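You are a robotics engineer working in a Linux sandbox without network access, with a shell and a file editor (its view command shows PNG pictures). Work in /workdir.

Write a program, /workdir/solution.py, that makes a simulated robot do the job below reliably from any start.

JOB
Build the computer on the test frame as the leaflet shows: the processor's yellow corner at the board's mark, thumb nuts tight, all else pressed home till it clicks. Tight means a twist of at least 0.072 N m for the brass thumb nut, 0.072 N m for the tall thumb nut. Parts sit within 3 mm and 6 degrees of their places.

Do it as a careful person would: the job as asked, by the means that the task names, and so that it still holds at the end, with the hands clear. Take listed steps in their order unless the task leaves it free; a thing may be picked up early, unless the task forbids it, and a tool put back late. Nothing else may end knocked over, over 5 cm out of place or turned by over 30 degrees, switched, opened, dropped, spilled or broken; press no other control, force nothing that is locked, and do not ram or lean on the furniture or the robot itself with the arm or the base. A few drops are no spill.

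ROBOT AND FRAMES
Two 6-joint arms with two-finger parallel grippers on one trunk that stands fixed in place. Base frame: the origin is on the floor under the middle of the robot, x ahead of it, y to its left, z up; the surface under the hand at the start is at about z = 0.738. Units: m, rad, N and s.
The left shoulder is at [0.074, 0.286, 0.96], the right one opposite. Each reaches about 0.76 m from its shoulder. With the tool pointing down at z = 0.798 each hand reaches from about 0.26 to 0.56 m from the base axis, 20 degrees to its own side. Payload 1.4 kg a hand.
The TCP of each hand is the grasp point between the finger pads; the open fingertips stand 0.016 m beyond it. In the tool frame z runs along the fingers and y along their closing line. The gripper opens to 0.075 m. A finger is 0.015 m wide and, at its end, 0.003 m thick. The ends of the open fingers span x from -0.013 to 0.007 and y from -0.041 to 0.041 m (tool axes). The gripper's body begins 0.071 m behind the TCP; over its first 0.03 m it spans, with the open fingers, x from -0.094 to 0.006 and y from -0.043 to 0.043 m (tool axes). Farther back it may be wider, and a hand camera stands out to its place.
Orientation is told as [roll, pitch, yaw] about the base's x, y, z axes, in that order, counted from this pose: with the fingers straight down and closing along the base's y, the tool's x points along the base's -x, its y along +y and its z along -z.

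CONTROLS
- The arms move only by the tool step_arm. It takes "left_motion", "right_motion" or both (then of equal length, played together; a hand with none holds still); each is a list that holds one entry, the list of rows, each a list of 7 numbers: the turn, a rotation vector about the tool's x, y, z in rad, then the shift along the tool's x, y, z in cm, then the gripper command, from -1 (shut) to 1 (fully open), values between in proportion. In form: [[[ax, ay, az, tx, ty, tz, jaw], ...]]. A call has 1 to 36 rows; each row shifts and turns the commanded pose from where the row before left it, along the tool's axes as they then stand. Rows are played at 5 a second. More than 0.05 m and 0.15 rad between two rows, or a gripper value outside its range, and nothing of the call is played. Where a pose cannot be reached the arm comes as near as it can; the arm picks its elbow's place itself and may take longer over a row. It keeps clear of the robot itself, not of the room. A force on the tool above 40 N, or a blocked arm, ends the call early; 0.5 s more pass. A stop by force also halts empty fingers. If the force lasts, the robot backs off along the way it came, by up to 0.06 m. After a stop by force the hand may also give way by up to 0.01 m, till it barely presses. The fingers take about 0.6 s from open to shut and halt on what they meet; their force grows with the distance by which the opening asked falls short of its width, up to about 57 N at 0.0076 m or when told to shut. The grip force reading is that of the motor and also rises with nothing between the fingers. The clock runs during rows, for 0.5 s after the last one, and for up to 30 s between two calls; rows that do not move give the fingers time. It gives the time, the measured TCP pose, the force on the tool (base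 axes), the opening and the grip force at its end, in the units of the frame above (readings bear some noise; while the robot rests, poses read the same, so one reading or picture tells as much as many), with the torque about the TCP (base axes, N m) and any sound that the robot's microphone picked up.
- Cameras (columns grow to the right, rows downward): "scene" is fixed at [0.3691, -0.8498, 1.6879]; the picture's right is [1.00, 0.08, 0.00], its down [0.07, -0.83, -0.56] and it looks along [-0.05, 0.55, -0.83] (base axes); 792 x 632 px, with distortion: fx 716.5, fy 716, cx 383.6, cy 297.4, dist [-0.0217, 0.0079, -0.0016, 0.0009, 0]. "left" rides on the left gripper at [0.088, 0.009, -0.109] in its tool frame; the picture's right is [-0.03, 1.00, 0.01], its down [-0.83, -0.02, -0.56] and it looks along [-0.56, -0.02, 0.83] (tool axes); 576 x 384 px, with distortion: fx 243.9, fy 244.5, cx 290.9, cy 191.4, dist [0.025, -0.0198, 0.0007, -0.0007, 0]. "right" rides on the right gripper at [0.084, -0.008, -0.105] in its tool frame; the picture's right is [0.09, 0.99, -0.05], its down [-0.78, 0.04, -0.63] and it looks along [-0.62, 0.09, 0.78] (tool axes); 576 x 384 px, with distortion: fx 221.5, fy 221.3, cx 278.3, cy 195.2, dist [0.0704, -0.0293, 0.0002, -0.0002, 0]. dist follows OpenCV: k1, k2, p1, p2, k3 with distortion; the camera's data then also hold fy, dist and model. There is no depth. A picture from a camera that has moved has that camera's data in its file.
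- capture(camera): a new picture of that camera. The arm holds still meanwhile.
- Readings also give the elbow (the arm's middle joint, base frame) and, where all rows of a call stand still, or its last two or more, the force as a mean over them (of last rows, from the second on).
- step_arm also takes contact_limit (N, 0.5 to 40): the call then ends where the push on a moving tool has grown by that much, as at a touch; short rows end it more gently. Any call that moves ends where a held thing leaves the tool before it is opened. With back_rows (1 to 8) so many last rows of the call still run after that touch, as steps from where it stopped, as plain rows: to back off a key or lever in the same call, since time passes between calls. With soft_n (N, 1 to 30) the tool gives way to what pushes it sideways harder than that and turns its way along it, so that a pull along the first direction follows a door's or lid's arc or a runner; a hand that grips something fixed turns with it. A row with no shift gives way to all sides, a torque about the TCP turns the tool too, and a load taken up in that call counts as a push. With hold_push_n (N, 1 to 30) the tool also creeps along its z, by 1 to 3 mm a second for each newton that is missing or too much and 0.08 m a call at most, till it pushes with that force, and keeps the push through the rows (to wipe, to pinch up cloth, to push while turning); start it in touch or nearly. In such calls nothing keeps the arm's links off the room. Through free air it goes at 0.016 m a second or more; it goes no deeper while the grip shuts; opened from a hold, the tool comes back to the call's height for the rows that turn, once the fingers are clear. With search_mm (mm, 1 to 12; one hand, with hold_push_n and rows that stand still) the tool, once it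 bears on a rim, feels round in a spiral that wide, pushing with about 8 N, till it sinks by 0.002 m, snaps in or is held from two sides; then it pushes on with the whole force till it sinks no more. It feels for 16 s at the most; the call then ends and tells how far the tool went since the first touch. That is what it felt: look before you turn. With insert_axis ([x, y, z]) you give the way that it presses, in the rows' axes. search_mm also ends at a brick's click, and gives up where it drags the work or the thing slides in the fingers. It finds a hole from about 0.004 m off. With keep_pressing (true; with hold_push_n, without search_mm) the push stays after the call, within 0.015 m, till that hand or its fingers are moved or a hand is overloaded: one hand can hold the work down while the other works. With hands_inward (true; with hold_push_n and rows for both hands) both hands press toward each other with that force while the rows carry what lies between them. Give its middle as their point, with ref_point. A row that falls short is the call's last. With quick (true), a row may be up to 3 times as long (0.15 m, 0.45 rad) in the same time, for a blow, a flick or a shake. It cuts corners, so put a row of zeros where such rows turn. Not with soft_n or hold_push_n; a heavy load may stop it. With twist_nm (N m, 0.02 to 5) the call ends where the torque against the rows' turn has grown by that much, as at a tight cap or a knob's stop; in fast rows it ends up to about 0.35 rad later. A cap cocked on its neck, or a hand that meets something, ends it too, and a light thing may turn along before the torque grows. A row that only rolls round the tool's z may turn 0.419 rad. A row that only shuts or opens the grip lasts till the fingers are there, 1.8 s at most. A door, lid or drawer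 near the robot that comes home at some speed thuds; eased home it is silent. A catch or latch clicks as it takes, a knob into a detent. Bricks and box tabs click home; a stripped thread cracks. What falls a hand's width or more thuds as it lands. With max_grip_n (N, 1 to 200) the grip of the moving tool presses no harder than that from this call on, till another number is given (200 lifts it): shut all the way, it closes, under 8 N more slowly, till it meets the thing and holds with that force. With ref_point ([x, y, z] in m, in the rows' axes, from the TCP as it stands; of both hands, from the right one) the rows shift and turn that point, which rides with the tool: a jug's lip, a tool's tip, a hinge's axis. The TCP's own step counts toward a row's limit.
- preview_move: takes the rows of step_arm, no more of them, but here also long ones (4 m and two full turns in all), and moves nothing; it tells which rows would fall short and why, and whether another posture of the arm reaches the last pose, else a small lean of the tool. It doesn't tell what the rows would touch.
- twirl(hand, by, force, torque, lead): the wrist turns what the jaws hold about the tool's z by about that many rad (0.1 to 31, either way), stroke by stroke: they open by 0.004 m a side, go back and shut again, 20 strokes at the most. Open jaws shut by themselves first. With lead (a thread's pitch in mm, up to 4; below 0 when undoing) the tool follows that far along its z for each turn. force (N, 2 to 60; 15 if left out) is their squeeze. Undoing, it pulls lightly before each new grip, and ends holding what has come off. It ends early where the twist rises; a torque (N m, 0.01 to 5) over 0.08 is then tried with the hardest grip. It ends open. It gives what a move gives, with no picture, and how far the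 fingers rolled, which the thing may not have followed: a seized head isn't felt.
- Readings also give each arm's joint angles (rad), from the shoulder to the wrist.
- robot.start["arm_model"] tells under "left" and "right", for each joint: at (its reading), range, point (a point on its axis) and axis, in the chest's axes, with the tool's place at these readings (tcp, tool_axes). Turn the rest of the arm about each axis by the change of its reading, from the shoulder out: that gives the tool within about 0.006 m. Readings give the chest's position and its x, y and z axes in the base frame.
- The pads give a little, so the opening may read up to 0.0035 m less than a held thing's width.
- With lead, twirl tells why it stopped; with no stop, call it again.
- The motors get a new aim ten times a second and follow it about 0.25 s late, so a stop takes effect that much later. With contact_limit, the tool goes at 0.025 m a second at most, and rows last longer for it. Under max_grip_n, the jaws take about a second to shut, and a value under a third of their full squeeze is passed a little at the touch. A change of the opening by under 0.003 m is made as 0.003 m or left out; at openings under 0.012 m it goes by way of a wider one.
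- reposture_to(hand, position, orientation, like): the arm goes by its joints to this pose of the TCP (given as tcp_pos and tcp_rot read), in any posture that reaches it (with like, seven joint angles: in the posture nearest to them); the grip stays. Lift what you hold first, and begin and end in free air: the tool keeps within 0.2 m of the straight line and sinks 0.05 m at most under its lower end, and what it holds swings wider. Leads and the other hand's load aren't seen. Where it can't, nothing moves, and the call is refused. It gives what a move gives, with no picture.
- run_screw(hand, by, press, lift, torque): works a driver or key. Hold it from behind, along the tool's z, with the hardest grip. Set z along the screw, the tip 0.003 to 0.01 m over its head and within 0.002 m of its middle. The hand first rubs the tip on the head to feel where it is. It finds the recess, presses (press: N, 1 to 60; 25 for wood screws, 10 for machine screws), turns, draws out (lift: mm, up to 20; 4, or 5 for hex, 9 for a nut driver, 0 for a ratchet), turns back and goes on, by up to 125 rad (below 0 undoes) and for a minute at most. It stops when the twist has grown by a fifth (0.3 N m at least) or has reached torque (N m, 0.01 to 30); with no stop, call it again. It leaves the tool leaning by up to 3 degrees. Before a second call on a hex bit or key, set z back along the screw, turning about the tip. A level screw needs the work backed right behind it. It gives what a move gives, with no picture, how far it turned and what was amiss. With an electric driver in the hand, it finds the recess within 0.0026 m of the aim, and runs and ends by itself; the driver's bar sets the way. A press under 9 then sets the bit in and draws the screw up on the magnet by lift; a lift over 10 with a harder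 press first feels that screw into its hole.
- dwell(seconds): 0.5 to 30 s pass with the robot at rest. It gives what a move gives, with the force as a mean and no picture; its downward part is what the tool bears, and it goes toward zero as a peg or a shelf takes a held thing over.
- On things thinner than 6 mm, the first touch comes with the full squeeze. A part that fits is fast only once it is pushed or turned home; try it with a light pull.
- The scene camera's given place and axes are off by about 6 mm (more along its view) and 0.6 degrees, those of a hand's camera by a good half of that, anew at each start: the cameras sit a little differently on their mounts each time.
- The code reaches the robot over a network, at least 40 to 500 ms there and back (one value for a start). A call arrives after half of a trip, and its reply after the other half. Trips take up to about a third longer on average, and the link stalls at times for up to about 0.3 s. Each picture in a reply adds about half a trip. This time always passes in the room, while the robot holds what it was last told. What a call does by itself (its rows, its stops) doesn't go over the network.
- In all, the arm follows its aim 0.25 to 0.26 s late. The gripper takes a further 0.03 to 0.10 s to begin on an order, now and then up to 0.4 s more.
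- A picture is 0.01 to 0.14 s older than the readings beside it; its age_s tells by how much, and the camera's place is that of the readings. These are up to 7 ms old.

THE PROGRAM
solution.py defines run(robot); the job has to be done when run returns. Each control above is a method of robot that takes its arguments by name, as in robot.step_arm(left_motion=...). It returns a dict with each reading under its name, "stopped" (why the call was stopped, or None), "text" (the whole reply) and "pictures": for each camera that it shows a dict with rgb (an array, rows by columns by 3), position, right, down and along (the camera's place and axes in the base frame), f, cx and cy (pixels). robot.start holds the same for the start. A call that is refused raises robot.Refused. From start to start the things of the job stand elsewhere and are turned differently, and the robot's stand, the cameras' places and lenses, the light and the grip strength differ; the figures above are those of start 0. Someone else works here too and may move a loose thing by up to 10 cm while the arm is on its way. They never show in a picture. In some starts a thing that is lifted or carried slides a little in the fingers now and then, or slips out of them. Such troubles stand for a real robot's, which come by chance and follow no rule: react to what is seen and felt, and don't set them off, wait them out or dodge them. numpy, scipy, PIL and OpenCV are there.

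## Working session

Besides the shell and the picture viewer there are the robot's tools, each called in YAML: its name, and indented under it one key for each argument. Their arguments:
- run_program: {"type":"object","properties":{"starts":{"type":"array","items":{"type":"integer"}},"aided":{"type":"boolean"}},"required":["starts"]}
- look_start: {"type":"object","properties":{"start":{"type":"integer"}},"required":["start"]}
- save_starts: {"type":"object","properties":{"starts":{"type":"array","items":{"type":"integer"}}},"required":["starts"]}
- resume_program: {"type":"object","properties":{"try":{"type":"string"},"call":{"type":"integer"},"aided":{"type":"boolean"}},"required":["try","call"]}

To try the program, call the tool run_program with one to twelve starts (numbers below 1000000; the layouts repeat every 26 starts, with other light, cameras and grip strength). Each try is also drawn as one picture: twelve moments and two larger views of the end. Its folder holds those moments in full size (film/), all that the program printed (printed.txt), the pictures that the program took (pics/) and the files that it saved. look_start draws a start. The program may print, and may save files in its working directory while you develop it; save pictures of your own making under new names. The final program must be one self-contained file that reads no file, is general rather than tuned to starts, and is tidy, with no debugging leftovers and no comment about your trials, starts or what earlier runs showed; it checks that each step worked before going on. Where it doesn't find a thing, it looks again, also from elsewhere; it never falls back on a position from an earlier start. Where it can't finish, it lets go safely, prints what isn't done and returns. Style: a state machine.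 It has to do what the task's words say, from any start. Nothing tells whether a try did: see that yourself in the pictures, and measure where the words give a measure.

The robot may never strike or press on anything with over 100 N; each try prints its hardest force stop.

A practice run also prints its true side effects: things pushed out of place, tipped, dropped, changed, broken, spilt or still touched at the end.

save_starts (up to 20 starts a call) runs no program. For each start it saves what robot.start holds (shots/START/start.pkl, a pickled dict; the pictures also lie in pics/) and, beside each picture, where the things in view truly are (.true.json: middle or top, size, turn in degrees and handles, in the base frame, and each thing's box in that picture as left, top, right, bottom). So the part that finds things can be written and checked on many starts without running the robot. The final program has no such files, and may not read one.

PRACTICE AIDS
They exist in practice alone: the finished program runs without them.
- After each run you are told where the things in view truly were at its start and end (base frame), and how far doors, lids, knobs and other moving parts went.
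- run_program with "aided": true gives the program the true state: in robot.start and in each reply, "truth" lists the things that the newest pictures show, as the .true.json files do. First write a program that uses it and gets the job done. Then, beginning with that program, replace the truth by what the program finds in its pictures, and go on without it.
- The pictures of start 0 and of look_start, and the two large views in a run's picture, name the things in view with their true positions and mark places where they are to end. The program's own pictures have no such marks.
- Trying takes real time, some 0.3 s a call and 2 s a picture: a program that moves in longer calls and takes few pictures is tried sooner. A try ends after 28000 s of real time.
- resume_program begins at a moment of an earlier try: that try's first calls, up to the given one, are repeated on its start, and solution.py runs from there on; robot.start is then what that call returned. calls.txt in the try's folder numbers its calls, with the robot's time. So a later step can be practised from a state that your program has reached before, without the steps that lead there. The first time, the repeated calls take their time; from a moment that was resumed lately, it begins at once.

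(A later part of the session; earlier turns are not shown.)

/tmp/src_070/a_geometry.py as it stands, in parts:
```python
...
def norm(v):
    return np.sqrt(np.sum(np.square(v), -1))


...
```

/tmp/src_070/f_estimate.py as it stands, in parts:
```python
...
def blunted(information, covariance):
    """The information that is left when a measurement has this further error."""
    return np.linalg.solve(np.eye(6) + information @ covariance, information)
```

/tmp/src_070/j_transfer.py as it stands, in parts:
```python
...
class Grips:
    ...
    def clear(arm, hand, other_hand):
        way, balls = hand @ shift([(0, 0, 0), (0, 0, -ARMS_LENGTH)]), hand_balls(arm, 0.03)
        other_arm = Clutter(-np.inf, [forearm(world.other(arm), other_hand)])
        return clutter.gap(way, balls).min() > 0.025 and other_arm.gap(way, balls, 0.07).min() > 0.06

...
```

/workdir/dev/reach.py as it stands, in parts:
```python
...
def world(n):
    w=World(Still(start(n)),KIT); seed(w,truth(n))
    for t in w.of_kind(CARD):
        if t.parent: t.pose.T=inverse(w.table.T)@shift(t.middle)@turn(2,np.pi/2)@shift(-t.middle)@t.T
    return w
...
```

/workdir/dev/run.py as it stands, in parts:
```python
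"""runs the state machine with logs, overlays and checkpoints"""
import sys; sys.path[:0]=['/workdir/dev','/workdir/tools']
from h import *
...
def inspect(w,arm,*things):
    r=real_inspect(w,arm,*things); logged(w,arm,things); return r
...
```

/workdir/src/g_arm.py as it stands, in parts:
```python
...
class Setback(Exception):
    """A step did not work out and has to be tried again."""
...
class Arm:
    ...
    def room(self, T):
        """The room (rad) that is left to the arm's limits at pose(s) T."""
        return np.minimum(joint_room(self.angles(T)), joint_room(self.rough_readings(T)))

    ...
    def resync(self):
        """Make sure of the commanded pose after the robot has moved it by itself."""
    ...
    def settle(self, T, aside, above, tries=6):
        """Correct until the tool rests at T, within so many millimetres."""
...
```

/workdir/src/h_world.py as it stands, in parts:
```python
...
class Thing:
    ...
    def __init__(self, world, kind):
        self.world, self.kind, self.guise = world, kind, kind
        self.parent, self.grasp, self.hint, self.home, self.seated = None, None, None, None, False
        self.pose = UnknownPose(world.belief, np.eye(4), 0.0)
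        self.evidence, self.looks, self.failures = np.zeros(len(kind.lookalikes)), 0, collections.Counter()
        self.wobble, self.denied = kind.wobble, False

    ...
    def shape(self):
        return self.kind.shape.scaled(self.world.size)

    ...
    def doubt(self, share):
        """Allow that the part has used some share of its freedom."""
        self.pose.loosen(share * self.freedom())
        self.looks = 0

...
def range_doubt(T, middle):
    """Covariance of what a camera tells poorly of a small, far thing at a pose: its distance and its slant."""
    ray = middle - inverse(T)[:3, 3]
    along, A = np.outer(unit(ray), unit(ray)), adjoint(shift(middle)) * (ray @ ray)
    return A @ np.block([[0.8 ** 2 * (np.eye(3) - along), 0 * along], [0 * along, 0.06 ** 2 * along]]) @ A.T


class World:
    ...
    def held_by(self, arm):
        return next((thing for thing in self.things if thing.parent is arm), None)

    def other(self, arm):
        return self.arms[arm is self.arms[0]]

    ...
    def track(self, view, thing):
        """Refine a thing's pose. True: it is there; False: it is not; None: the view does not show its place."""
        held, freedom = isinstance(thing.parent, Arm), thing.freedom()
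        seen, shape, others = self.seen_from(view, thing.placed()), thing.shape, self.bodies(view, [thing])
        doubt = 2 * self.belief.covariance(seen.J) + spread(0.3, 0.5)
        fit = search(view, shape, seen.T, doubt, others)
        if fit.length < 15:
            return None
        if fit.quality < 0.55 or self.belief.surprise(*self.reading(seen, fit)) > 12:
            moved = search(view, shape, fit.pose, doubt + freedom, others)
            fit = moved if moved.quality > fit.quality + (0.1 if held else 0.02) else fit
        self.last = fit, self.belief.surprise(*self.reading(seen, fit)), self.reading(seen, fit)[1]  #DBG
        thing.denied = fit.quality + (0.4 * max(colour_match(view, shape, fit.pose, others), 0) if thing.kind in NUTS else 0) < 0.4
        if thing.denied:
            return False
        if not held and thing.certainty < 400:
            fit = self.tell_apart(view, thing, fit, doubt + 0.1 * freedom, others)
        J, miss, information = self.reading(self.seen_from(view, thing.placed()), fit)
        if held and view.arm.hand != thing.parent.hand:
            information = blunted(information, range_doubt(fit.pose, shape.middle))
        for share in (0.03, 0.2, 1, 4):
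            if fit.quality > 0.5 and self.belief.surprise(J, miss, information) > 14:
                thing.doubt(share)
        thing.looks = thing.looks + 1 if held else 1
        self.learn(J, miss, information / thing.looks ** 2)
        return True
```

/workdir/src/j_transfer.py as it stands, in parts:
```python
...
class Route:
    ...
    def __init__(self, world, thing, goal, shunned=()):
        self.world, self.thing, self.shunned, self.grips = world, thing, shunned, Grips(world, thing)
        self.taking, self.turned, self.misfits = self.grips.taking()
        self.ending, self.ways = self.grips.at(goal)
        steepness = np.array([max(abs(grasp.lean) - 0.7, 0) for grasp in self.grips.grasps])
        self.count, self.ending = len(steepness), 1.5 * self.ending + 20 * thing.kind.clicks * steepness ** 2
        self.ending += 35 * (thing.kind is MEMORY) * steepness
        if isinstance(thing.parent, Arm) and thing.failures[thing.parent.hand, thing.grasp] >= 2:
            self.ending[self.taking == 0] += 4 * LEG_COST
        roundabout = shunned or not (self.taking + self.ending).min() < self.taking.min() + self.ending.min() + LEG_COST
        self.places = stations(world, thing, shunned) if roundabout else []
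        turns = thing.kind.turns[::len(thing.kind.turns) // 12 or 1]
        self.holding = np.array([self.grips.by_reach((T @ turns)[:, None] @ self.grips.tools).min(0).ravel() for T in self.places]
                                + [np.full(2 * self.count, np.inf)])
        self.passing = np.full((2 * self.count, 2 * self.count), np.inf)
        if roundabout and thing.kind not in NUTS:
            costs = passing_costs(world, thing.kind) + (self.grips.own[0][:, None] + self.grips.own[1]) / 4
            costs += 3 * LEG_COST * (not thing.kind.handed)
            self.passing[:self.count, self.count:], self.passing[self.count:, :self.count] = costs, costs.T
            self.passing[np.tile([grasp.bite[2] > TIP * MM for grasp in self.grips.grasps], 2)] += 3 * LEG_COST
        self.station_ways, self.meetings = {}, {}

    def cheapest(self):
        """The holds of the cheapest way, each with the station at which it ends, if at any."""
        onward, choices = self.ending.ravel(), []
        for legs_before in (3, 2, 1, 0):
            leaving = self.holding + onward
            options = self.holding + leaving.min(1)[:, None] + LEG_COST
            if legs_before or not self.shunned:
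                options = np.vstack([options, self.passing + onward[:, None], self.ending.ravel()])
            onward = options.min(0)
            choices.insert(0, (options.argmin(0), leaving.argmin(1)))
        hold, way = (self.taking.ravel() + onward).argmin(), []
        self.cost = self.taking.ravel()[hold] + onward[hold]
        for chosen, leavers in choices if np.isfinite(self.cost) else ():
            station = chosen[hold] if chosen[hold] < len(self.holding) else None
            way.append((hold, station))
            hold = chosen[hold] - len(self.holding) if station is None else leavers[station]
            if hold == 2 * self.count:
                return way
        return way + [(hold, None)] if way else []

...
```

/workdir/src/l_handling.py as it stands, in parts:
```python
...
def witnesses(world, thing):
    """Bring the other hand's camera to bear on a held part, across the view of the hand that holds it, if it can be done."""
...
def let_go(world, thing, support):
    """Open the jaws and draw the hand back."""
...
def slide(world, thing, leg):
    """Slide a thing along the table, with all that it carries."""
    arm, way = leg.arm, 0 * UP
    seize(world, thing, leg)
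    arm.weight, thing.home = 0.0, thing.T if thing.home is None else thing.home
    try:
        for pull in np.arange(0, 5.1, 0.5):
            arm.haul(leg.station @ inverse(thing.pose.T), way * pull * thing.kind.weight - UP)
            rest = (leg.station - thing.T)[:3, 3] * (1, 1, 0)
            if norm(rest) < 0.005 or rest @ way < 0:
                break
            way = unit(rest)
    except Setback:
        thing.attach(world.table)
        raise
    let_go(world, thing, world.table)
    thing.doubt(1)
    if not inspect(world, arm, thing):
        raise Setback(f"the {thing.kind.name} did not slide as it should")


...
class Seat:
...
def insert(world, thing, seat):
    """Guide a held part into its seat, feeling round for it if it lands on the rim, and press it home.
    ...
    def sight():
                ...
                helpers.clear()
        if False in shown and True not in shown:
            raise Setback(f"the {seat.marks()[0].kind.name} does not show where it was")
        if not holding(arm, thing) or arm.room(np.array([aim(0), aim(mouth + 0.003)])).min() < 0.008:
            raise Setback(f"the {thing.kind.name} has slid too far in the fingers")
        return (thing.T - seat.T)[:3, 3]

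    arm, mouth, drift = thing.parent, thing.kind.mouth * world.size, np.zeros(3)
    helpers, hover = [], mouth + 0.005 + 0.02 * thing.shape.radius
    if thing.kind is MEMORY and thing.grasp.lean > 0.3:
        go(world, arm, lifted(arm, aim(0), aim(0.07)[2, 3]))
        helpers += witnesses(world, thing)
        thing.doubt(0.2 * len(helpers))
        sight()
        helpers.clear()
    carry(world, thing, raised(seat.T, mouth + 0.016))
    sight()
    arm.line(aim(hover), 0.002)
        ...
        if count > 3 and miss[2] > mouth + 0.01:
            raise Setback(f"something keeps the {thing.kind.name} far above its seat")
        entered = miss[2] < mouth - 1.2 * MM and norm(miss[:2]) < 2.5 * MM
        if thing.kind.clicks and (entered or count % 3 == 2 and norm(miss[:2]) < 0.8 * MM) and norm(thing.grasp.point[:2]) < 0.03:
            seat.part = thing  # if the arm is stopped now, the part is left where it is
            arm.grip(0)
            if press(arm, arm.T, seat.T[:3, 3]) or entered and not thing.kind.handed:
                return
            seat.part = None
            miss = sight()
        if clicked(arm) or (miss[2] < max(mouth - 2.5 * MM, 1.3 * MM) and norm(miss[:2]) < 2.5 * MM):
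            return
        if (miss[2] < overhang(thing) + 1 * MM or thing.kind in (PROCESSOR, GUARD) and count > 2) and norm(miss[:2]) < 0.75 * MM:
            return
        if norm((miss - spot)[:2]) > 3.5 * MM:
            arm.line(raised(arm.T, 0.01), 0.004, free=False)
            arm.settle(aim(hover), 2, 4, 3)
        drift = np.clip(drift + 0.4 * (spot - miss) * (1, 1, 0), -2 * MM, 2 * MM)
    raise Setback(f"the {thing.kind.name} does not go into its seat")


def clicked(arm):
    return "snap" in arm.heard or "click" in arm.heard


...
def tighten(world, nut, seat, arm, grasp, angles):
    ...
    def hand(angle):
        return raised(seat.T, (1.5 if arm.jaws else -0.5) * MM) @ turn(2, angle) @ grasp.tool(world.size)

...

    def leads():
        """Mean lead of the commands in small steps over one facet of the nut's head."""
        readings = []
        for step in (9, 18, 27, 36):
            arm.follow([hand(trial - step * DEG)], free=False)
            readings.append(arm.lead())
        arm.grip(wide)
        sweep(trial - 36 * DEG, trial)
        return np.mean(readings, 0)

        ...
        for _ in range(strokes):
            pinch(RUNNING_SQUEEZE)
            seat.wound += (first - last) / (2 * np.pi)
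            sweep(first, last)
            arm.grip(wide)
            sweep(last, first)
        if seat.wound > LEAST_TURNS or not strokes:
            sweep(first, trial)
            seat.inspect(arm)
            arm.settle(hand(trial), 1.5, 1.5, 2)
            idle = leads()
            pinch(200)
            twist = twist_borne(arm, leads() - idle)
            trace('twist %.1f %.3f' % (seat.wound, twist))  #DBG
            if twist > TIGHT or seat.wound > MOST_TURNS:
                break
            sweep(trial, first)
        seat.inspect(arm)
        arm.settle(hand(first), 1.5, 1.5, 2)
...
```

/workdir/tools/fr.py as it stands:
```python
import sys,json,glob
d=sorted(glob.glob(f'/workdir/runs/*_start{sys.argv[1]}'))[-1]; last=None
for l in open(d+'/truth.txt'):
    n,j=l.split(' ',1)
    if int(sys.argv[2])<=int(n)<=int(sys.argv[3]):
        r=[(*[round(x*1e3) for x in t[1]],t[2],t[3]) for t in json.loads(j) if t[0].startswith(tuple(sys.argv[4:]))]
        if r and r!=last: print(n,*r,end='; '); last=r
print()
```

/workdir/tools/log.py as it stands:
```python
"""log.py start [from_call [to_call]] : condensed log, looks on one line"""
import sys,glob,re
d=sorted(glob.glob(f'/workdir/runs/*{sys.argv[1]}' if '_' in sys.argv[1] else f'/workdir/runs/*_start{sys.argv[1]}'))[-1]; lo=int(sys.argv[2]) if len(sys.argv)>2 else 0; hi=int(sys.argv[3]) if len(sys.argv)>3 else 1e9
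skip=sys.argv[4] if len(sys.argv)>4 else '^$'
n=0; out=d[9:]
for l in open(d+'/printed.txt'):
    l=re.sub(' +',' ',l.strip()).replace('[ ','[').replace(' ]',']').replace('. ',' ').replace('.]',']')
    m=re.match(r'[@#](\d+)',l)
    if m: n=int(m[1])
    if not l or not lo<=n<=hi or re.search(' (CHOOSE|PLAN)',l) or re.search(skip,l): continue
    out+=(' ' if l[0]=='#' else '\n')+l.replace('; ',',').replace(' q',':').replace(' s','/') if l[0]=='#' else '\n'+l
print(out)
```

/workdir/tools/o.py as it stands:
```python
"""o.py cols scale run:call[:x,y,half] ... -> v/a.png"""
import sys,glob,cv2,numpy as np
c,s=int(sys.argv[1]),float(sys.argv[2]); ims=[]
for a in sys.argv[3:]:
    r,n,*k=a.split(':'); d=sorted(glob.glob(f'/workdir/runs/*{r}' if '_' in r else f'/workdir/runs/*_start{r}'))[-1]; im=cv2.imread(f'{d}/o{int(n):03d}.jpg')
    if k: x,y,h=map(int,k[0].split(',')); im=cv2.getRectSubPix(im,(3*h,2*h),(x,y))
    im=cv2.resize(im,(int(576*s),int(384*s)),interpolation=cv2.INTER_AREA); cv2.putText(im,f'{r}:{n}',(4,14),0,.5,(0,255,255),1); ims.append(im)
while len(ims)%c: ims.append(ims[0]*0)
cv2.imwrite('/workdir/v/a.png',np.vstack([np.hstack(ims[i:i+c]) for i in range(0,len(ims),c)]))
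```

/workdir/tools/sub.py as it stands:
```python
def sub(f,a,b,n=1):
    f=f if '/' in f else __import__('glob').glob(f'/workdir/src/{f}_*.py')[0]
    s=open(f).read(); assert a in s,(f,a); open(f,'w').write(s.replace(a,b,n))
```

```bash
cd /workdir && grep -n "synced\|resync" src/*.py; python tools/log.py 540 690 1010 | grep "^@\|stroke" | cut -c1-100;  awk '$2=="l" && $1>745 && $1<850' runs/072_start540/moves.txt | cut -c1-130 | awk 'NR<22 || NR>70'; sed -n '790,794p' runs/072_start540/calls.txt | cut -c1-600; grep -n "def from_twist" -A6 src/a_geometry.py; grep -n "def to_twist" -A6 src/a_geometry.py
```

```text
src/g_arm.py:50:        self.weight, self.load_middle, self.calls, self.synced, self.balked = 0.0, np.zeros(3), 0, 0, []
src/g_arm.py:213:    def resync(self):
src/i_motion.py:100:    if world.other(arm).calls > arm.synced + 40:
src/i_motion.py:101:        arm.synced = world.other(arm).calls
src/i_motion.py:102:        arm.resync()
src/l_handling.py:293:        arm.resync()
@690 t1370 real1729 SLIDE mainboard #692 l/tora -,slott:71/1,heat:61/7,mainb:52/6 #696 l mainb:47/18
@712 t1404 real1766 FIND brass thumb nut
@716 t1414 real1777 TAKE brass thumb nut 6.3 L-90[0,0,14]_R55[0,0,14]= #718 l/tora:57/3,mainb:61/6,b
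@732 t1439 real1790 SET_DOWN brass thumb nut #734 l mainb:70/5,stora:66/6,brass:66/1 #742 l brass:67
@742 t1452 real1802 TAKE brass thumb nut 3.3 R55[0,0,14]= #746 r mainb:74/5,stora:51/4,brass:69/4 #7
@755 t1478 real1816 INSERT brass thumb nut #757 r mainb:64/10,test:72/3,brass:59/66 #759 r mainb:56/
@765 t1495 real1835 CHECK brass thumb nut #766 r mainb:65/9,test:71/1,brass:75/2
@766 t1495 real1835 TIGHTEN brass thumb nut
stroke left 35.0 60.0 #769 l mainb:62/5,test:66/9,brass:76/8 #772 l mainb:70/5,test - #777 l mainb:7
@1010 t1975 real2386 CHECK brass thumb nut
768 l q -472 1008 -540 -1031 256 438 | lag -5 -5 37 -33 14 4 | bias 4 -13 18 -20 -3 -5 | op 21.1 F 1.5 -1.1 1.6
770 l q -467 1049 -550 -1046 260 434 | lag 2 -10 36 -45 13 -8 | bias 3 -13 18 -20 0 -5 | op 21.1 F -0.8 -0.1 -0.2
771 l q -467 1037 -548 -1059 266 433 | lag -3 -42 37 -33 9 -2 | bias 3 -16 18 -20 2 -5 | op 21.1 F -2.3 0.3 -0.7
773 l q -454 1087 -573 -1089 263 428 | lag 3 2 16 -31 -1 -11 | bias 3 -16 18 -20 2 -5 | op 21.1 F -6.0 2.5 2.1
774 l q -461 1085 -576 -1086 257 428 | lag -8 -15 37 -34 6 -2 | bias 1 -16 18 -20 2 -5 | op 21.1 F 8.3 -4.3 -0.1
775 l q -461 1086 -571 -1088 257 430 | lag -10 -14 32 -32 16 3 | bias 0 -16 18 -20 2 -5 | op 21.1 F 8.5 -3.9 -0.6
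776 l q -462 1087 -571 -1086 256 429 | lag -10 -24 32 -34 18 3 | bias -1 -16 18 -20 4 -5 | op 21.1 F -8.9 5.8 -0.5
778 l q -459 1085 -571 -1085 242 433 | lag -5 -36 31 -33 6 5 | bias -2 -16 18 -20 6 -5 | op 21.1 F 0.9 -0.7 -1.1
779 l q -461 1084 -570 -1086 251 435 | lag -7 -34 31 -33 12 4 | bias -2 -16 18 -20 8 -4 | op 21.1 F 11.9 -5.7 -3.6
780 l q -462 1086 -571 -1088 244 436 | lag -2 -23 31 -31 5 3 | bias -2 -16 18 -20 7 -4 | op 21.1 F 4.0 -1.6 0.3
781 l q -461 1084 -570 -1087 249 436 | lag -3 -31 32 -31 14 2 | bias -2 -16 18 -20 7 -4 | op 21.1 F 6.2 -3.6 -0.6
782 l q -461 1085 -570 -1087 256 437 | lag -3 -31 31 -32 8 1 | bias -2 -16 18 -20 7 -4 | op 10.6 F 3.2 -3.1 0.5
783 l q -331 1131 -660 -1000 -388 -578 | lag 3 -1 26 -27 2 -7 | bias -2 -16 18 -20 7 -4 | op 10.6 F -10.5 3.0 0.3
784 l q -332 1129 -660 -999 -387 -576 | lag 4 1 26 -27 1 -9 | bias -2 -16 18 -20 7 -4 | op 20.7 F 0.2 -0.4 -0.5
785 l q -467 1092 -580 -1074 260 431 | lag -7 -2 22 -25 18 4 | bias -2 -16 18 -20 7 -4 | op 20.7 F -6.3 3.7 -0.4
787 l q -468 1093 -590 -1065 269 431 | lag -6 -4 32 -34 8 3 | bias -2 -16 18 -20 7 -4 | op 11.1 F -2.4 2.0 0.4
788 l q -330 1132 -667 -990 -389 -576 | lag 3 -1 35 -37 3 -10 | bias -2 -16 18 -20 7 -4 | op 10.6 F -13.2 3.4 0.7
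789 l q -333 1131 -668 -989 -388 -574 | lag 5 1 36 -37 3 -11 | bias -2 -16 18 -20 7 -4 | op 20.7 F -0.2 -0.1 0.1
790 l q -469 1092 -579 -1073 267 429 | lag -4 -1 20 -25 10 6 | bias -2 -16 18 -20 7 -4 | op 20.7 F -8.3 4.5 0.2
791 l q -469 1092 -581 -1070 269 431 | lag -5 -1 22 -28 9 4 | bias -2 -16 18 -20 7 -4 | op 11.2 F -6.4 4.0 1.1
792 l q -331 1126 -649 -1002 -381 -571 | lag 3 5 17 -25 -6 -14 | bias -2 -16 18 -20 7 -4 | op 11.2 F -9.7 2.7 0.5
845 l q -332 1144 -695 -971 -388 -574 | lag 4 -11 59 -55 5 -11 | bias -2 -16 18 -20 9 -3 | op 11.2 F -14.8 3.4 2.0
846 l q -335 1143 -697 -969 -387 -572 | lag 7 -10 61 -56 4 -13 | bias -2 -16 18 -20 9 -3 | op 21.3 F -0.1 -0.6 0.5
847 l q -468 1101 -599 -1054 262 429 | lag -6 -8 37 -42 18 6 | bias -2 -16 18 -20 9 -3 | op 21.3 F -5.4 3.7 -0.4
848 l q -469 1104 -611 -1046 267 433 | lag -5 -10 49 -49 13 3 | bias -2 -16 18 -20 9 -3 | op 10.6 F -2.9 1.9 1.1
849 l q -333 1139 -683 -976 -380 -571 | lag 5 -7 47 -49 -4 -13 | bias -2 -16 18 -20 9 -3 | op 10.6 F -4.3 -0.5 0.2
790 1538.7 s step_arm
791 1540.2 s step_arm
792 1543.0 s step_arm
793 1544.8 s step_arm
794 1547.8 s step_arm
56:def from_twist(twist):
57-    """Pose from a rotation vector followed by a shift."""
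58-    return pose(cv2.Rodrigues(np.array(twist[:3], float))[0], twist[3:])
59-
60-
61-def to_twist(T):
62-    return np.concatenate([Rotation.from_matrix(T[..., :3, :3]).as_rotvec(), T[..., :3, 3]], -1)
61:def to_twist(T):
62-    return np.concatenate([Rotation.from_matrix(T[..., :3, :3]).as_rotvec(), T[..., :3, 3]], -1)
63-
64-
65-def skew(v):
66-    return np.array([[0, -v[2], v[1]], [v[2], 0, -v[0]], [-v[1], v[0], 0]])
67-
```

```bash
cd /workdir && sed -n 92,125p src/i_motion.py; for s in 539 542 540 532 533 524; do for n in $(grep -B3 "^tighten: " runs/072_start$s/printed.txt | grep -o '!! [0-9]*' | cut -c4-); do echo "== $s $n $(grep "!! $n" runs/072_start$s/printed.txt | grep -o 'row [0-9]*')"; awk -v n=$n '$1>=n-2 && $1<=n+1' runs/072_start$s/moves.txt | cut -c1-140; done; done | head -48
```

```text
        above = shift(share * rise * UP + back * inward(arm, T)) @ T
        if abs(back) <= 0.6 * share * rise and arm.room(above) > 0.015:
            return above
    return arm.nearest(raised(T, rise))


def travel(world, arm, goal):
    """Take the hand to a pose by the lowest way that is clear. An idle hand's command creeps, and is renewed first."""
    if world.other(arm).calls > arm.synced + 40:
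        arm.synced = world.other(arm).calls
        arm.resync()
    clutter, balls, start = Clutter.around(world, arm), load_balls(world, arm), arm.T
    ends = clutter.gap(np.array([start, goal]), balls)
    best, best_spare, best_gap, bulge = None, -np.inf, -np.inf, np.clip(2 - abs(np.linspace(-2, 2, 25)), 0, 1)[:, None]
    for tuck, height in itertools.product((0, 0.07, -0.07, 0.14), world.level + np.array([0, 0.1, 0.14, 0.19, 0.25, 0.32])):
        up, over = lifted(arm, start, height), lifted(arm, goal, height)
        across = arm.pose_at(np.linspace(arm.angles(up), arm.angles(over), 25))
        across = arm.nearest(shift(tuck * bulge * inward(arm, across)) @ across)
        length = norm(np.diff(apply(across, balls[:, :3]), axis=0)).sum(0).max()
        gap = clutter.gap(across, balls).min()
        spare = gap - min(0.025, ends.min() - 0.004 + 0.1 * length)
        if spare > best_spare + 0.001:
            best, best_spare, best_gap = [up, *across[3:-1:3], over] if tuck else [up, over], spare, gap
        if spare >= 0:
            break
    if best_gap < min(0.003, ends.min() - 0.012):
        raise Setback(f"no clear way for the {arm.hand} hand")
    *way, over = best
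    eased = arm.pose_at(arm.angles(over) + np.clip(arm.angles(way[-1]) - arm.angles(over), -0.03, 0.03))
    arm.follow([*straight(start, way[0], 0.025), *way, eased, *straight(over, goal, 0.025), goal])


def park(world, arm):
    """Take a hand out of the way, to its own side."""
== 539 834 row 15
832 r q 326 1040 -516 -825 469 840 | lag -4 19 -21 18 4 18 | bias 1 -3 -3 5 0 4 | op 20.7 F -9.3 -2.7 0.4
833 r q 324 1048 -531 -817 470 845 | lag -2 11 -6 9 3 12 | bias 1 -3 -3 5 0 4 | op 12.0 F -0.3 0.3 0.0
834 r q 515 1006 -434 -911 -410 -681 | lag 22 88 -168 168 -126 -239 | bias 1 -3 -3 5 0 4 | op 0.0 F 1.2 1.1 -0.2
835 l q 979 -19 217 -163 -9 8 | lag -2 -7 6 10 -9 -3 | bias -1 -1 -6 1 1 2 | op 21.0 F -0.1 0.1 -0.5
== 542 551 row 18
549 l q -265 1014 -499 -872 424 1033 | lag -12 25 -37 35 22 15 | bias -4 -7 -1 4 11 5 | op 21.0 F -10.1 3.9 0.2
550 l q -268 1024 -518 -859 427 1033 | lag -9 16 -18 22 19 14 | bias -4 -7 -1 4 11 5 | op 11.3 F -6.9 2.1 0.1
551 l q -78 1011 -497 -849 -454 -930 | lag -7 26 -25 -5 -18 -8 | bias -4 -7 -1 4 11 5 | op 0.0 F 0.1 -0.6 -0.7
552 l q -78 1011 -497 -849 -454 -930 | lag 0 0 0 0 0 0 | bias -4 -7 -1 4 11 5 | op 0.0 F 0.4 0.5 0.3
== 542 798 row 13
796 l q -523 986 -409 -1094 391 761 | lag -9 16 -8 3 24 5 | bias 0 -3 3 -5 5 0 | op 21.2 F -8.8 5.1 0.2
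797 l q -524 994 -425 -1082 392 764 | lag -8 8 8 -10 22 3 | bias 0 -3 3 -5 5 0 | op 11.3 F 0.3 0.4 1.4
798 l q -335 978 -383 -1105 -435 -614 | lag -6 12 3 -35 -6 -12 | bias 0 -3 3 -5 5 0 | op 0.0 F 0.9 -0.7 -0.4
799 l q -335 978 -383 -1105 -435 -614 | lag 0 0 0 0 0 0 | bias 0 -3 3 -5 5 0 | op 0.0 F 0.1 0.9 -0.6
== 540 460 row 12
458 r q 460 1087 -642 -531 442 1196 | lag -2 9 1 -5 6 -2 | bias -1 -3 -2 0 2 0 | op 20.8 F -11.2 -3.9 0.3
459 r q 459 1090 -646 -527 444 1196 | lag -1 6 5 -9 3 -2 | bias -1 -3 -2 0 2 0 | op 10.9 F -7.8 -2.5 -0.8
460 r q 557 876 -217 -996 -43 -185 | lag 61 247 -472 510 -370 -1172 | bias -1 -3 -2 0 2 0 | op 0.0 F 4.5 3.6 -0.7
461 l q 1001 -29 231 -227 -6 -21 | lag 3 -8 2 10 -7 -4 | bias -1 -1 -3 1 2 2 | op 20.8 F 0.8 1.2 0.9
== 532 585 row 15
583 l q -531 1092 -646 -855 454 754 | lag -8 -12 48 -55 19 -4 | bias -1 -16 18 -20 3 -6 | op 20.7 F -12.0 8.5 0.7
584 l q -532 1094 -652 -850 457 754 | lag -8 -15 54 -60 16 -3 | bias -1 -16 18 -20 3 -6 | op 10.9 F -2.4 2.8 0.3
585 l q -344 1066 -581 -894 -395 -712 | lag 6 28 -36 0 -69 -113 | bias -1 -16 18 -20 3 -6 | op 0.0 F 0.2 -0.2 -0.7
586 l q -344 1066 -581 -894 -395 -712 | lag 0 0 0 0 0 0 | bias -1 -16 18 -20 3 -6 | op 0.0 F -0.2 -0.9 1.5
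== 532 869 row 16
867 r q 282 1065 -576 -937 464 774 | lag -2 4 9 -10 -5 -2 | bias 0 -8 8 -6 -2 -2 | op 20.7 F -8.6 -1.8 -0.3
868 r q 281 1064 -576 -939 463 775 | lag -1 4 9 -8 -3 -2 | bias 0 -8 8 -6 -2 -2 | op 10.9 F -0.5 -0.2 1.3
869 r q 483 1076 -603 -878 -450 -796 | lag -1 18 -11 -19 -26 -14 | bias 0 -8 8 -6 -2 -2 | op 0.0 F -0.4 1.4 0.0
870 l q 979 -44 250 -209 31 0 | lag 11 -5 4 8 6 3 | bias 0 0 -4 1 0 0 | op 21.1 F 0.8 -0.1 -0.3
== 532 1377 row 16
1375 l q -625 907 -391 -936 468 763 | lag -7 14 -5 1 9 12 | bias 0 0 2 -2 -1 3 | op 21.1 F -9.0 8.6 0.4
1376 l q -626 905 -391 -936 469 767 | lag -6 15 -5 1 9 8 | bias 0 0 2 -2 -1 3 | op 11.2 F -0.7 1.9 1.1
1377 l q -418 898 -365 -937 -426 -773 | lag 12 107 -187 173 -108 -239 | bias 0 0 2 -2 -1 3 | op 0.0 F 0.2 -0.3 0.5
1378 l q -418 898 -365 -937 -426 -773 | lag 0 0 0 0 0 0 | bias 0 0 2 -2 -1 3 | op 0.0 F 0.2 -0.6 0.5
== 533 630 row 17
628 l q -549 1063 -571 -862 476 836 | lag -8 3 17 -21 20 5 | bias 0 -9 16 -19 1 0 | op 20.5 F -8.7 6.1 0.6
629 l q -553 1072 -589 -844 491 843 | lag -4 -6 35 -39 5 -1 | bias 0 -9 16 -19 1 0 | op 11.6 F -0.2 1.1 0.7
630 l q -340 1032 -491 -918 -461 -822 | lag 5 54 -91 58 -58 -118 | bias 0 -9 16 -19 1 0 | op 0.0 F -1.3 -0.2 -0.1
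631 l q -340 1032 -491 -918 -461 -822 | lag 0 0 0 0 0 1 | bias 0 -9 16 -19 1 0 | op 0.0 F -1.6 0.0 1.4
== 524 1544 row 30
1542 l q -566 1040 -599 -773 759 1097 | lag -6 15 -8 8 18 17 | bias 0 -1 -5 5 5 7 | op 20.5 F -10.2 9.0 -0.7
1543 l q -567 1043 -608 -763 761 1105 | lag -5 11 1 -2 16 8 | bias 0 -1 -5 5 5 7 | op 11.1 F -2.1 2.7 1.5
1544 l q -224 1099 -703 -665 -683 -1061 | lag -6 6 6 -12 -11 -7 | bias 0 -1 -5 5 5 7 | op 0.0 F -0.1 0.5 -0.4
1545 l q -224 1099 -703 -665 -682 -1061 | lag 0 0 0 0 0 0 | bias 0 -1 -5 5 5 7 | op 0.0 F 0.1 0.1 -0.5
```

```bash
cd /workdir && python tools/log.py 540 1896 2050 | grep "^@\|slide" | cut -c1-170; python tools/log.py 533 1560 1690 | cut -c1-210; python tools/fr.py 533 1600 1660 memory | tr ';' '\n' | cut -c1-100
```

```text
slide R 45.0 49.8 [-19.9 45 -77.9] inf 5.3 1.2
@1896 t3659 real4056 SLIDE slotted stand #1898 r netwo -,mainb -,slott:78/3 #1902 r/lott:76/12 #1904 r/lott:75/1 #1911 r/lott:76/2 #1916 r/lott:77/1
@1916 t3689 real4087 TAKE memory module 12.5 R30[0,0,23]=L-90[45,0,19]=R130[-45,0,19]=L15[0,0,25]= #1918 r/lott:74/3,mainb:65/1,netwo:68/2,memor:76/14 #1920 r/lott:73/3,m
@1934 t3725 real4117 HAND_OVER memory module #1936 r memor:75/0
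@1955 t3753 real4148 HAND_OVER memory module #1958 l memor:51/3
@1978 t3791 real4186 HAND_OVER memory module #1981 r memor:65/8
@2000 t3833 real4230 HAND_OVER memory module #2003 l memor:63/33
@2021 t3869 real4263 HAND_OVER memory module #2024 r memor:73/2
@2043 t3900 real4294 INSERT memory module #2046 l mainb:64/2,test:73/7,memor:70/1 #2050 l mainb:64/12,test:76/5,memor:70/2
runs/072_start533 #1561 r/lott:68/4,mainb:52/1,memor:71/5 #1565 r/lott:65/9,memor:72/4 #1570 r/lott:63/12,memor:73/85 #1577 r memor:73/27
loose 61.4 -0.1 0.0
loose 66.5 -1.3 12.7
loose 69.5 0.5 22.3 #1584 r memor:76/6
held [2.1 1.5 -3.8] c596
@1584 t2889 real3553 HAND_OVER memory module #1586 r memor:64/12
witness 3.6 #1589 l memor:51/1 #1590 r memor:63/5 #1592 l memor:66/18 #1594 l memor:63/14 #1596 l memor:61/13 #1599 l memor:57/10 #1604 l memor:65/3 #1605 r memor:71/10
@1605 t2917 real3584 INSERT memory module #1608 l mainb:61/11,test:81/7,memor:65/10 #1610 l mainb:62/3,test:82/7,memor:64/8 #1613 l mainb:67/2,test:82/3,memor:60/147
peck 0.0 0.0 [-0.4 -6.2 -6.2 -4.8 1.5 2.8] #1618 l mainb:57/3,test:82/8,memor:71/9
peck 0.0 0.0 [0.9 22.2 -1.2 1.2 -2 -0.4]
press 9.0 [-0 -0.1 0.5] [-0.4, -1.5, 11.5]
press 15.0 [0.2 -0.4 1.2] [0.5, 0.9, 15.9]
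press 20.0 [0.3 -1.1 1.6] [2.1, 0.7, 19.2]
press 24.0 [0.5 -0.6 2] [0.5, 0.4, 24.4]
press 26.9 [-0.4 0.3 1.8] [1.0, -0.2, 26.8] #1627 l mainb:56/11,test:82/6,memor:69/3
@1630 t2954 real3644 CHECK memory module #1631 l mainb:58/4,test:81/8,memor:69/12
sits [65.3 27.2 -12.1 4 -3.2 0.8] #1633 l mainb:60/3,test:79/5,memor:66/10
sits [118.2 -70.5 -5.7 5.9 -1.2 5.4] #1635 l mainb:63/4,test:80/8,memor:65/45
sits [163.1 -113.1 -57.5 5.3 0.1 5.6]
check: the memory module does not sit on its seat
@1635 t2965 real3652 RECOVER memory module #1639 l mainb:56/3 #1641 l/lott:69/3
@1641 t2974 real3658 SEARCH memory module
guess 0.79 0.58 0.11 0.03 0.00 0.00 [495 172.4]
found [495 173 793] up [0.1 0.1 1] w0.70 c488
@1651 t3000 real3688 TAKE memory module 2.4 L5[0,0,25]= #1654 l mainb:59/2,memor:73/3 #1656 l memor:70/2 #1661 l memor:63/5 #1664 l memor:68/1 #1666 l memor:69/1
held [0.2 0.3 -0.6] c488
@1666 t3037 real3712 INSERT memory module #1668 l mainb:61/2,test:81/2,memor:68/6 #1670 l mainb:61/3,test:82/3,memor:64/4 #1673 l mainb:60/5,test:81/2,memor:69/5
peck 0.0 0.0 [10.8 1.5 -0.8 0.1 3.2 7] #1677 l mainb:55/2,test:81/2,memor:64/3
peck 0.0 0.0 [3.5 2.4 2.5 -0 0.1 2]
press 9.0 [0.1 -0 -0.1] [1.7, -1.3, 10.1]
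press 15.0 [-0 -0.1 -0] [-0.6, 0.6, 16.3]
press 20.0 [0.2 -0.1 0.4] [2.9, -0.8, 17.8]
!! 1682 ['heard: snap']
press 24.0 [-1.6 0.2 -2.1] [2.8, -0.1, 24.0]
@1689 t3062 real3766 CHECK memory module
slide R 30.0 49.8 [-19.9 17 -29.4] 22.9 1.8 0.5
@1689 t3062 real3768 SLIDE slotted stand
1604 (370, 97, 889, 74.0, 16) (613, -97, 765, 87.0, 3)
 1608 (498, 175, 805, -116.0, 1) (613, -97, 765, 87.0, 3)
 1610 (498, 175, 796, -116.0, 1) (613, -97, 765, 87.0, 3)
 1613 (503, 173, 796, -116.0, 2) (613, -97, 765, 87.0, 3)
 1618 (497, 169, 795, -116.0, 1) (613, -97, 765, 87.0, 3)
 1627 (497, 169, 794, -116.0, 2) (613, -97, 765, 87.0, 3)
 1631 (496, 171, 793, -116.0, 9) (613, -97, 765, 87.0, 3)
 
```

```bash
cd /workdir && cp -r src /tmp/src_072 && cat > /tmp/e1.py <<'E'
import sys; sys.path.insert(0,'/workdir/tools')
from sub import sub
sub('i','''def travel(world, arm, goal):
    """Take the hand to a pose by the lowest way that is clear. An idle hand's command creeps, and is renewed first."""
    if world.other(arm).calls > arm.synced + 40:
        arm.synced = world.other(arm).calls
        arm.resync()
''','''def refresh(world, arm):
    """The commanded pose creeps a little with every move of either hand, and so is renewed now and then."""
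    calls = sum(one.calls for one in world.arms)
    if calls > arm.synced + (60 if world.held_by(arm) else 25):
        with contextlib.suppress(arm.robot.Refused):
            arm.resync()
            arm.synced = calls


def travel(world, arm, goal):
    """Take the hand to a pose by the lowest way that is clear."""
    refresh(world, arm)
''')
sub('l','''    def leads():
''','''    def centre(angle):
        refresh(world, arm)
        seat.inspect(arm)
        arm.settle(hand(angle), 1.5, 1.5, 2)

    def leads():
''')
sub('l','''            seat.inspect(arm)
            arm.settle(hand(trial), 1.5, 1.5, 2)
''','''            centre(trial)
''')
sub('l','''        seat.inspect(arm)
        arm.settle(hand(first), 1.5, 1.5, 2)
        strokes''','''        centre(first)
        strokes''')
sub('h','''            information = blunted(information, range_doubt(fit.pose, shape.middle))
''','''            information = blunted(information, range_doubt(fit.pose, shape.middle))
        elif held and thing.kind is CARD:  # it is seen edge on, and its socket mirrors what lies behind
            information = blunted(information, 25 * range_doubt(fit.pose, shape.middle))
''')
sub('h','''        self.wobble, self.denied = kind.wobble, False''','''        self.wobble, self.denied, self.set_downs = kind.wobble, False, 0''')
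sub('l','''    let_go(world, thing, world.table)
    if not inspect(world, arm, thing):
        raise Setback(f"the {thing.kind.name} did not stay''','''    let_go(world, thing, world.table)
    thing.set_downs += 1
    if not inspect(world, arm, thing):
        raise Setback(f"the {thing.kind.name} did not stay''')
sub('j','''        self.passing = np.full((2 * self.count, 2 * self.count), np.inf)
''','''        self.toppling = np.array([T[2, 2] > 0.9 and thing.kind is STICK for T in self.places] + [False]) * thing.set_downs ** 2
        self.passing = np.full((2 * self.count, 2 * self.count), np.inf)
''')
sub('j','''            options = self.holding + leaving.min(1)[:, None] + LEG_COST
''','''            options = self.holding + (leaving.min(1) + LEG_COST * (1 + self.toppling))[:, None]
''')
sub('j','''        self.ending += 35 * (thing.kind is MEMORY) * steepness
''','''        room = np.array([arm.room(goal @ ways @ self.grips.tools) for arm, ways in zip(world.arms, self.ways)])
        self.ending += 35 * (thing.kind is MEMORY) * steepness + 150 * np.maximum(0.07 - room, 0)
''')
sub('l','''            seat.part = None
            miss = sight()
''','''            seat.part = None
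            if thing.kind.handed:
                helpers += [] if helpers else witnesses(world, thing)
                thing.doubt(len(helpers))
            miss = sight()
        snug += thing.kind in NUTS and entered and norm(miss[:2]) < 1.2 * MM
''')
sub('l','''        if clicked(arm) or (miss[2] < max(''','''        if clicked(arm) or snug == 3 or (miss[2] < max(''')
sub('l','''    helpers, hover = [], mouth + 0.005 + 0.02 * thing.shape.radius
''','''    helpers, hover, snug = [], mouth + 0.005 + 0.02 * thing.shape.radius, 0
''')
E
python /tmp/e1.py; grep -n "DEFAULTS" -A3 dev/run.py | head -12; cat dev/stub_full.py tools/st.sh tools/mk.sh; grep -l -i "refus" runs/0[67]*/printed.txt | head; python tools/log.py 534 1060 1150 'RECOVER|guess|SEARCH' | cut -c1-220;  python tools/fr.py 534 1060 1170 tall | cut -c1-900
```

```text
49:DEFAULTS=dict(denied=False,wobble=.5,calls=0,synced=-99,balked=[],seated=False,hint=None,stopped=False,home=None,wound=0,weight=0.,load_middle=np.zeros(3))
50-def restore(path):
51-    b,s=Un(open(path,'rb')).load()
52-    for a in b.world.arms:
--
64:            for k,v in DEFAULTS.items(): o.__dict__.setdefault(k,v)
65-    elif robot.start['clock']>1:
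66-        c=robot.start['clock']; q=robot.start['left_joint angles']+robot.start['right_joint angles']; best=None
67-        for f in glob.glob('/workdir/runs/*/ck.txt'):
--
73:            for k,v in DEFAULTS.items(): o.__dict__.setdefault(k,v)
74-    else: b,state=Builder(P),State.SURVEY
import sys; sys.path[:0]=['/workdir/dev']
from run import *
def hook(b,state):
    if b.seat.setbacks>=9 and state is not State.RECOVER: return State.DONE
def run(robot): drive(robot,hook)
#!/bin/bash
# stub without nuts that ends after seat $1
cat > /workdir/solution.py <<E
import sys; sys.path[:0]=['/workdir/dev']
from run import *
def run(robot): drive(robot,plan_hook([k for k in [0,5,6,7,10,11,12,13,14,15] if k<=$1]))
E
#!/bin/bash
python /workdir/dev/mock.py $1 t 2>&1 | grep "slide \|drag \|Trace\|Error\|:\|END\|stroke . [4-9][0-9]" | cut -c1-110 | tr -s ' ' | uniq -c | tr -s ' ' | sed 's/^ 1 //' | head -14 | tr '\n' '|' | sed "s/^/$1: /"; echo; rm -rf /tmp/mock$1
runs/072_start534 #1060 r heat:54/4 #1062 r heat:56/9
held [0.6 0.4 -0] cinf
@1062 t1964 real2510 INSERT heat sink #1064 r mainb:72/4,test:83/3,heat:54/25 #1066 r mainb:72/10,test:79/5,heat:59/2 #1069 r mainb:70/7,test:81/3,heat:58/3
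peck 0.0 0.0 [9.3 8.1 9.3 -1.3 1.8 12.3] #1073 r mainb:68/3,test:60/4,heat:57/10
peck 0.0 0.0 [-0.4 0.9 4.7 0.8 -0.4 -0.2]
@1076 t1986 real2537 CHECK heat sink #1077 r mainb:69/16,test:80/5,heat:56/0
sits [11.4 5.5 4.3 0.9 -0.7 0.4]
@1077 t1986 real2538 FIND tall thumb nut
found [389 31 755] up [1 0 0] w0.50 c728
@1081 t1995 real2555 TAKE tall thumb nut 6.3 L-70[0,0,30]_L-45[0,0,30]= #1085 l mainb:63/3,cooli:78/5,tall:73/1 #1090 l tall:78/0 #1095 l tall:77/3
take: the jaws stopped at 0.0 mm on the tall thumb nut #1107 l mainb:69/12
found [390 31 754] up [1 0 0] w0.77 c900
@1115 t2061 real2620 TAKE tall thumb nut 7.4 L-80[0,0,30]_L-45[0,0,30]= #1117 l mainb:67/5,cooli:78/1,tall:79/1 #1122 l tall:78/16 #1127 l tall:63/10
take: the jaws stopped at 0.0 mm on the tall thumb nut #1139 l mainb:71/4
found [398 20 755] up [1 0 0.1] w0.73 c854
@1147 t2128 real2684 TAKE tall thumb nut 5.8 L-75[0,0,30]_L-45[0,0,30]= #1149 l mainb:68/4,cooli:80/1,slott:64/0,tall:79/3
1060 (391, 28, 755, -45.0, 89) (396, 307, 755, 41.0, 88); 1085 (391, 28, 755, -45.0, 89); 1107 (391, 28, 755, -45.0, 89) (396, 307, 755, 41.0, 88); 1111 (391, 28, 755, -45.0, 89); 1115 (391, 28, 755, -45.0, 89) (396, 307, 755, 41.0, 88); 1117 (391, 28, 755, -45.0, 89); 1127 (392, 26, 755, -49.0, 88); 1139 (399, 17, 755, -50.0, 89) (396, 307, 755, 41.0, 88); 1143 (399, 17, 755, -50.0, 89); 1147 (399, 17, 755, -50.0, 89) (396, 307, 755, 41.0, 88); 1149 (399, 17, 755, -50.0, 89); 1166 (400, 16, 755, -50.0, 89); 1168 (399, 16, 788, -50.0, 88); 1170 (560, 275, 771, 90.0, 90); 
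```

```bash
cd /workdir && sed -i 's/DEFAULTS=dict(/DEFAULTS=dict(set_downs=0,/' dev/run.py; awk '$1>=1082 && $1<=1103' runs/072_start534/moves.txt | cut -c1-140; rm -f v/a.png; python tools/o.py 3 0.9 534:1085 534:1095 534:1127
```

```text
1082 r q -1026 -33 227 -223 12 -35 | lag -9 -6 4 6 6 11 | bias -1 -5 -2 2 1 3 | op 66.2 F 0.9 0.4 -1.0
1083 l q 997 -19 219 -194 -32 17 | lag 9 -13 13 1 7 -11 | bias 2 -2 -1 -3 -3 -2 | op 0.0 F -0.3 -0.7 -0.9
1084 l q -612 734 -94 -617 -359 -1663 | lag -4 14 3 -2 -9 -10 | bias 2 -2 -1 -3 -3 -2 | op 20.9 F -1.9 1.9 1.3
1086 l q -620 771 -55 -696 -351 -1658 | lag -6 17 -3 2 5 11 | bias 2 -2 -3 1 -2 -1 | op 20.9 F -0.1 0.6 2.7
1087 l q -622 780 -68 -675 -353 -1649 | lag -5 10 -14 8 -1 4 | bias 1 -1 -6 5 -2 0 | op 20.9 F -5.2 4.7 0.7
1088 l q -622 773 -66 -694 -351 -1662 | lag -4 -18 -1 4 1 -5 | bias 1 -2 -6 3 -2 -2 | op 20.9 F 5.2 -3.7 -1.8
1089 l q -619 773 -67 -672 -353 -1653 | lag -3 -13 3 5 -2 7 | bias 1 -2 -6 6 -2 0 | op 20.9 F 6.2 -3.7 -1.2
1091 l q -624 791 -53 -721 -351 -1649 | lag -10 34 13 -31 -2 11 | bias 1 -2 -6 3 -2 -1 | op 20.9 F 0.3 1.4 7.6
1092 l q -624 792 -53 -722 -352 -1644 | lag -11 40 17 -36 -10 6 | bias -1 4 -3 -3 -2 0 | op 20.9 F 1.0 1.9 7.9
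1093 l q -624 792 -53 -723 -353 -1644 | lag -13 46 20 -41 -11 -11 | bias -3 9 0 -9 -2 0 | op 20.9 F -2.0 4.1 8.9
1094 l q -625 793 -52 -724 -353 -1646 | lag -14 52 22 -46 -10 -11 | bias -4 15 3 -15 -2 0 | op 20.7 F -1.6 3.7 11.0
1096 l q -624 792 -52 -724 -353 -1646 | lag -5 55 23 -50 -22 -15 | bias -4 16 6 -20 -2 0 | op 20.7 F 0.6 0.4 11.0
1097 l q -623 793 -52 -724 -354 -1648 | lag -6 55 26 -51 -24 -14 | bias -4 16 8 -20 -6 -2 | op 20.7 F -1.8 1.8 11.6
1098 l q -623 793 -52 -724 -355 -1649 | lag -10 56 28 -51 -27 -16 | bias -4 16 11 -20 -9 -3 | op 20.7 F 0.4 2.5 11.9
1099 l q -623 793 -52 -724 -355 -1649 | lag -10 56 32 -52 -30 -17 | bias -4 16 13 -20 -12 -4 | op 20.7 F 1.3 1.9 12.5
1100 l q -622 791 -53 -721 -354 -1648 | lag -5 18 17 -24 -15 -5 | bias -4 16 16 -20 -14 -4 | op 20.9 F -0.9 1.8 6.5
1101 l q -623 791 -53 -744 -358 -1651 | lag -5 18 17 -1 -11 -2 | bias -4 16 16 -20 -14 -4 | op 0.0 F -1.1 1.2 4.1
1102 l q -623 791 -53 -744 -358 -1651 | lag -5 18 17 -1 -11 -2 | bias -4 16 16 -20 -14 -4 | op 0.0 F -1.1 1.3 3.6
1103 l q -623 791 -53 -744 -358 -1651 | lag -5 18 17 -1 -11 -2 | bias -4 16 16 -20 -14 -4 | op 0.0 F -0.4 0.5 4.0
```

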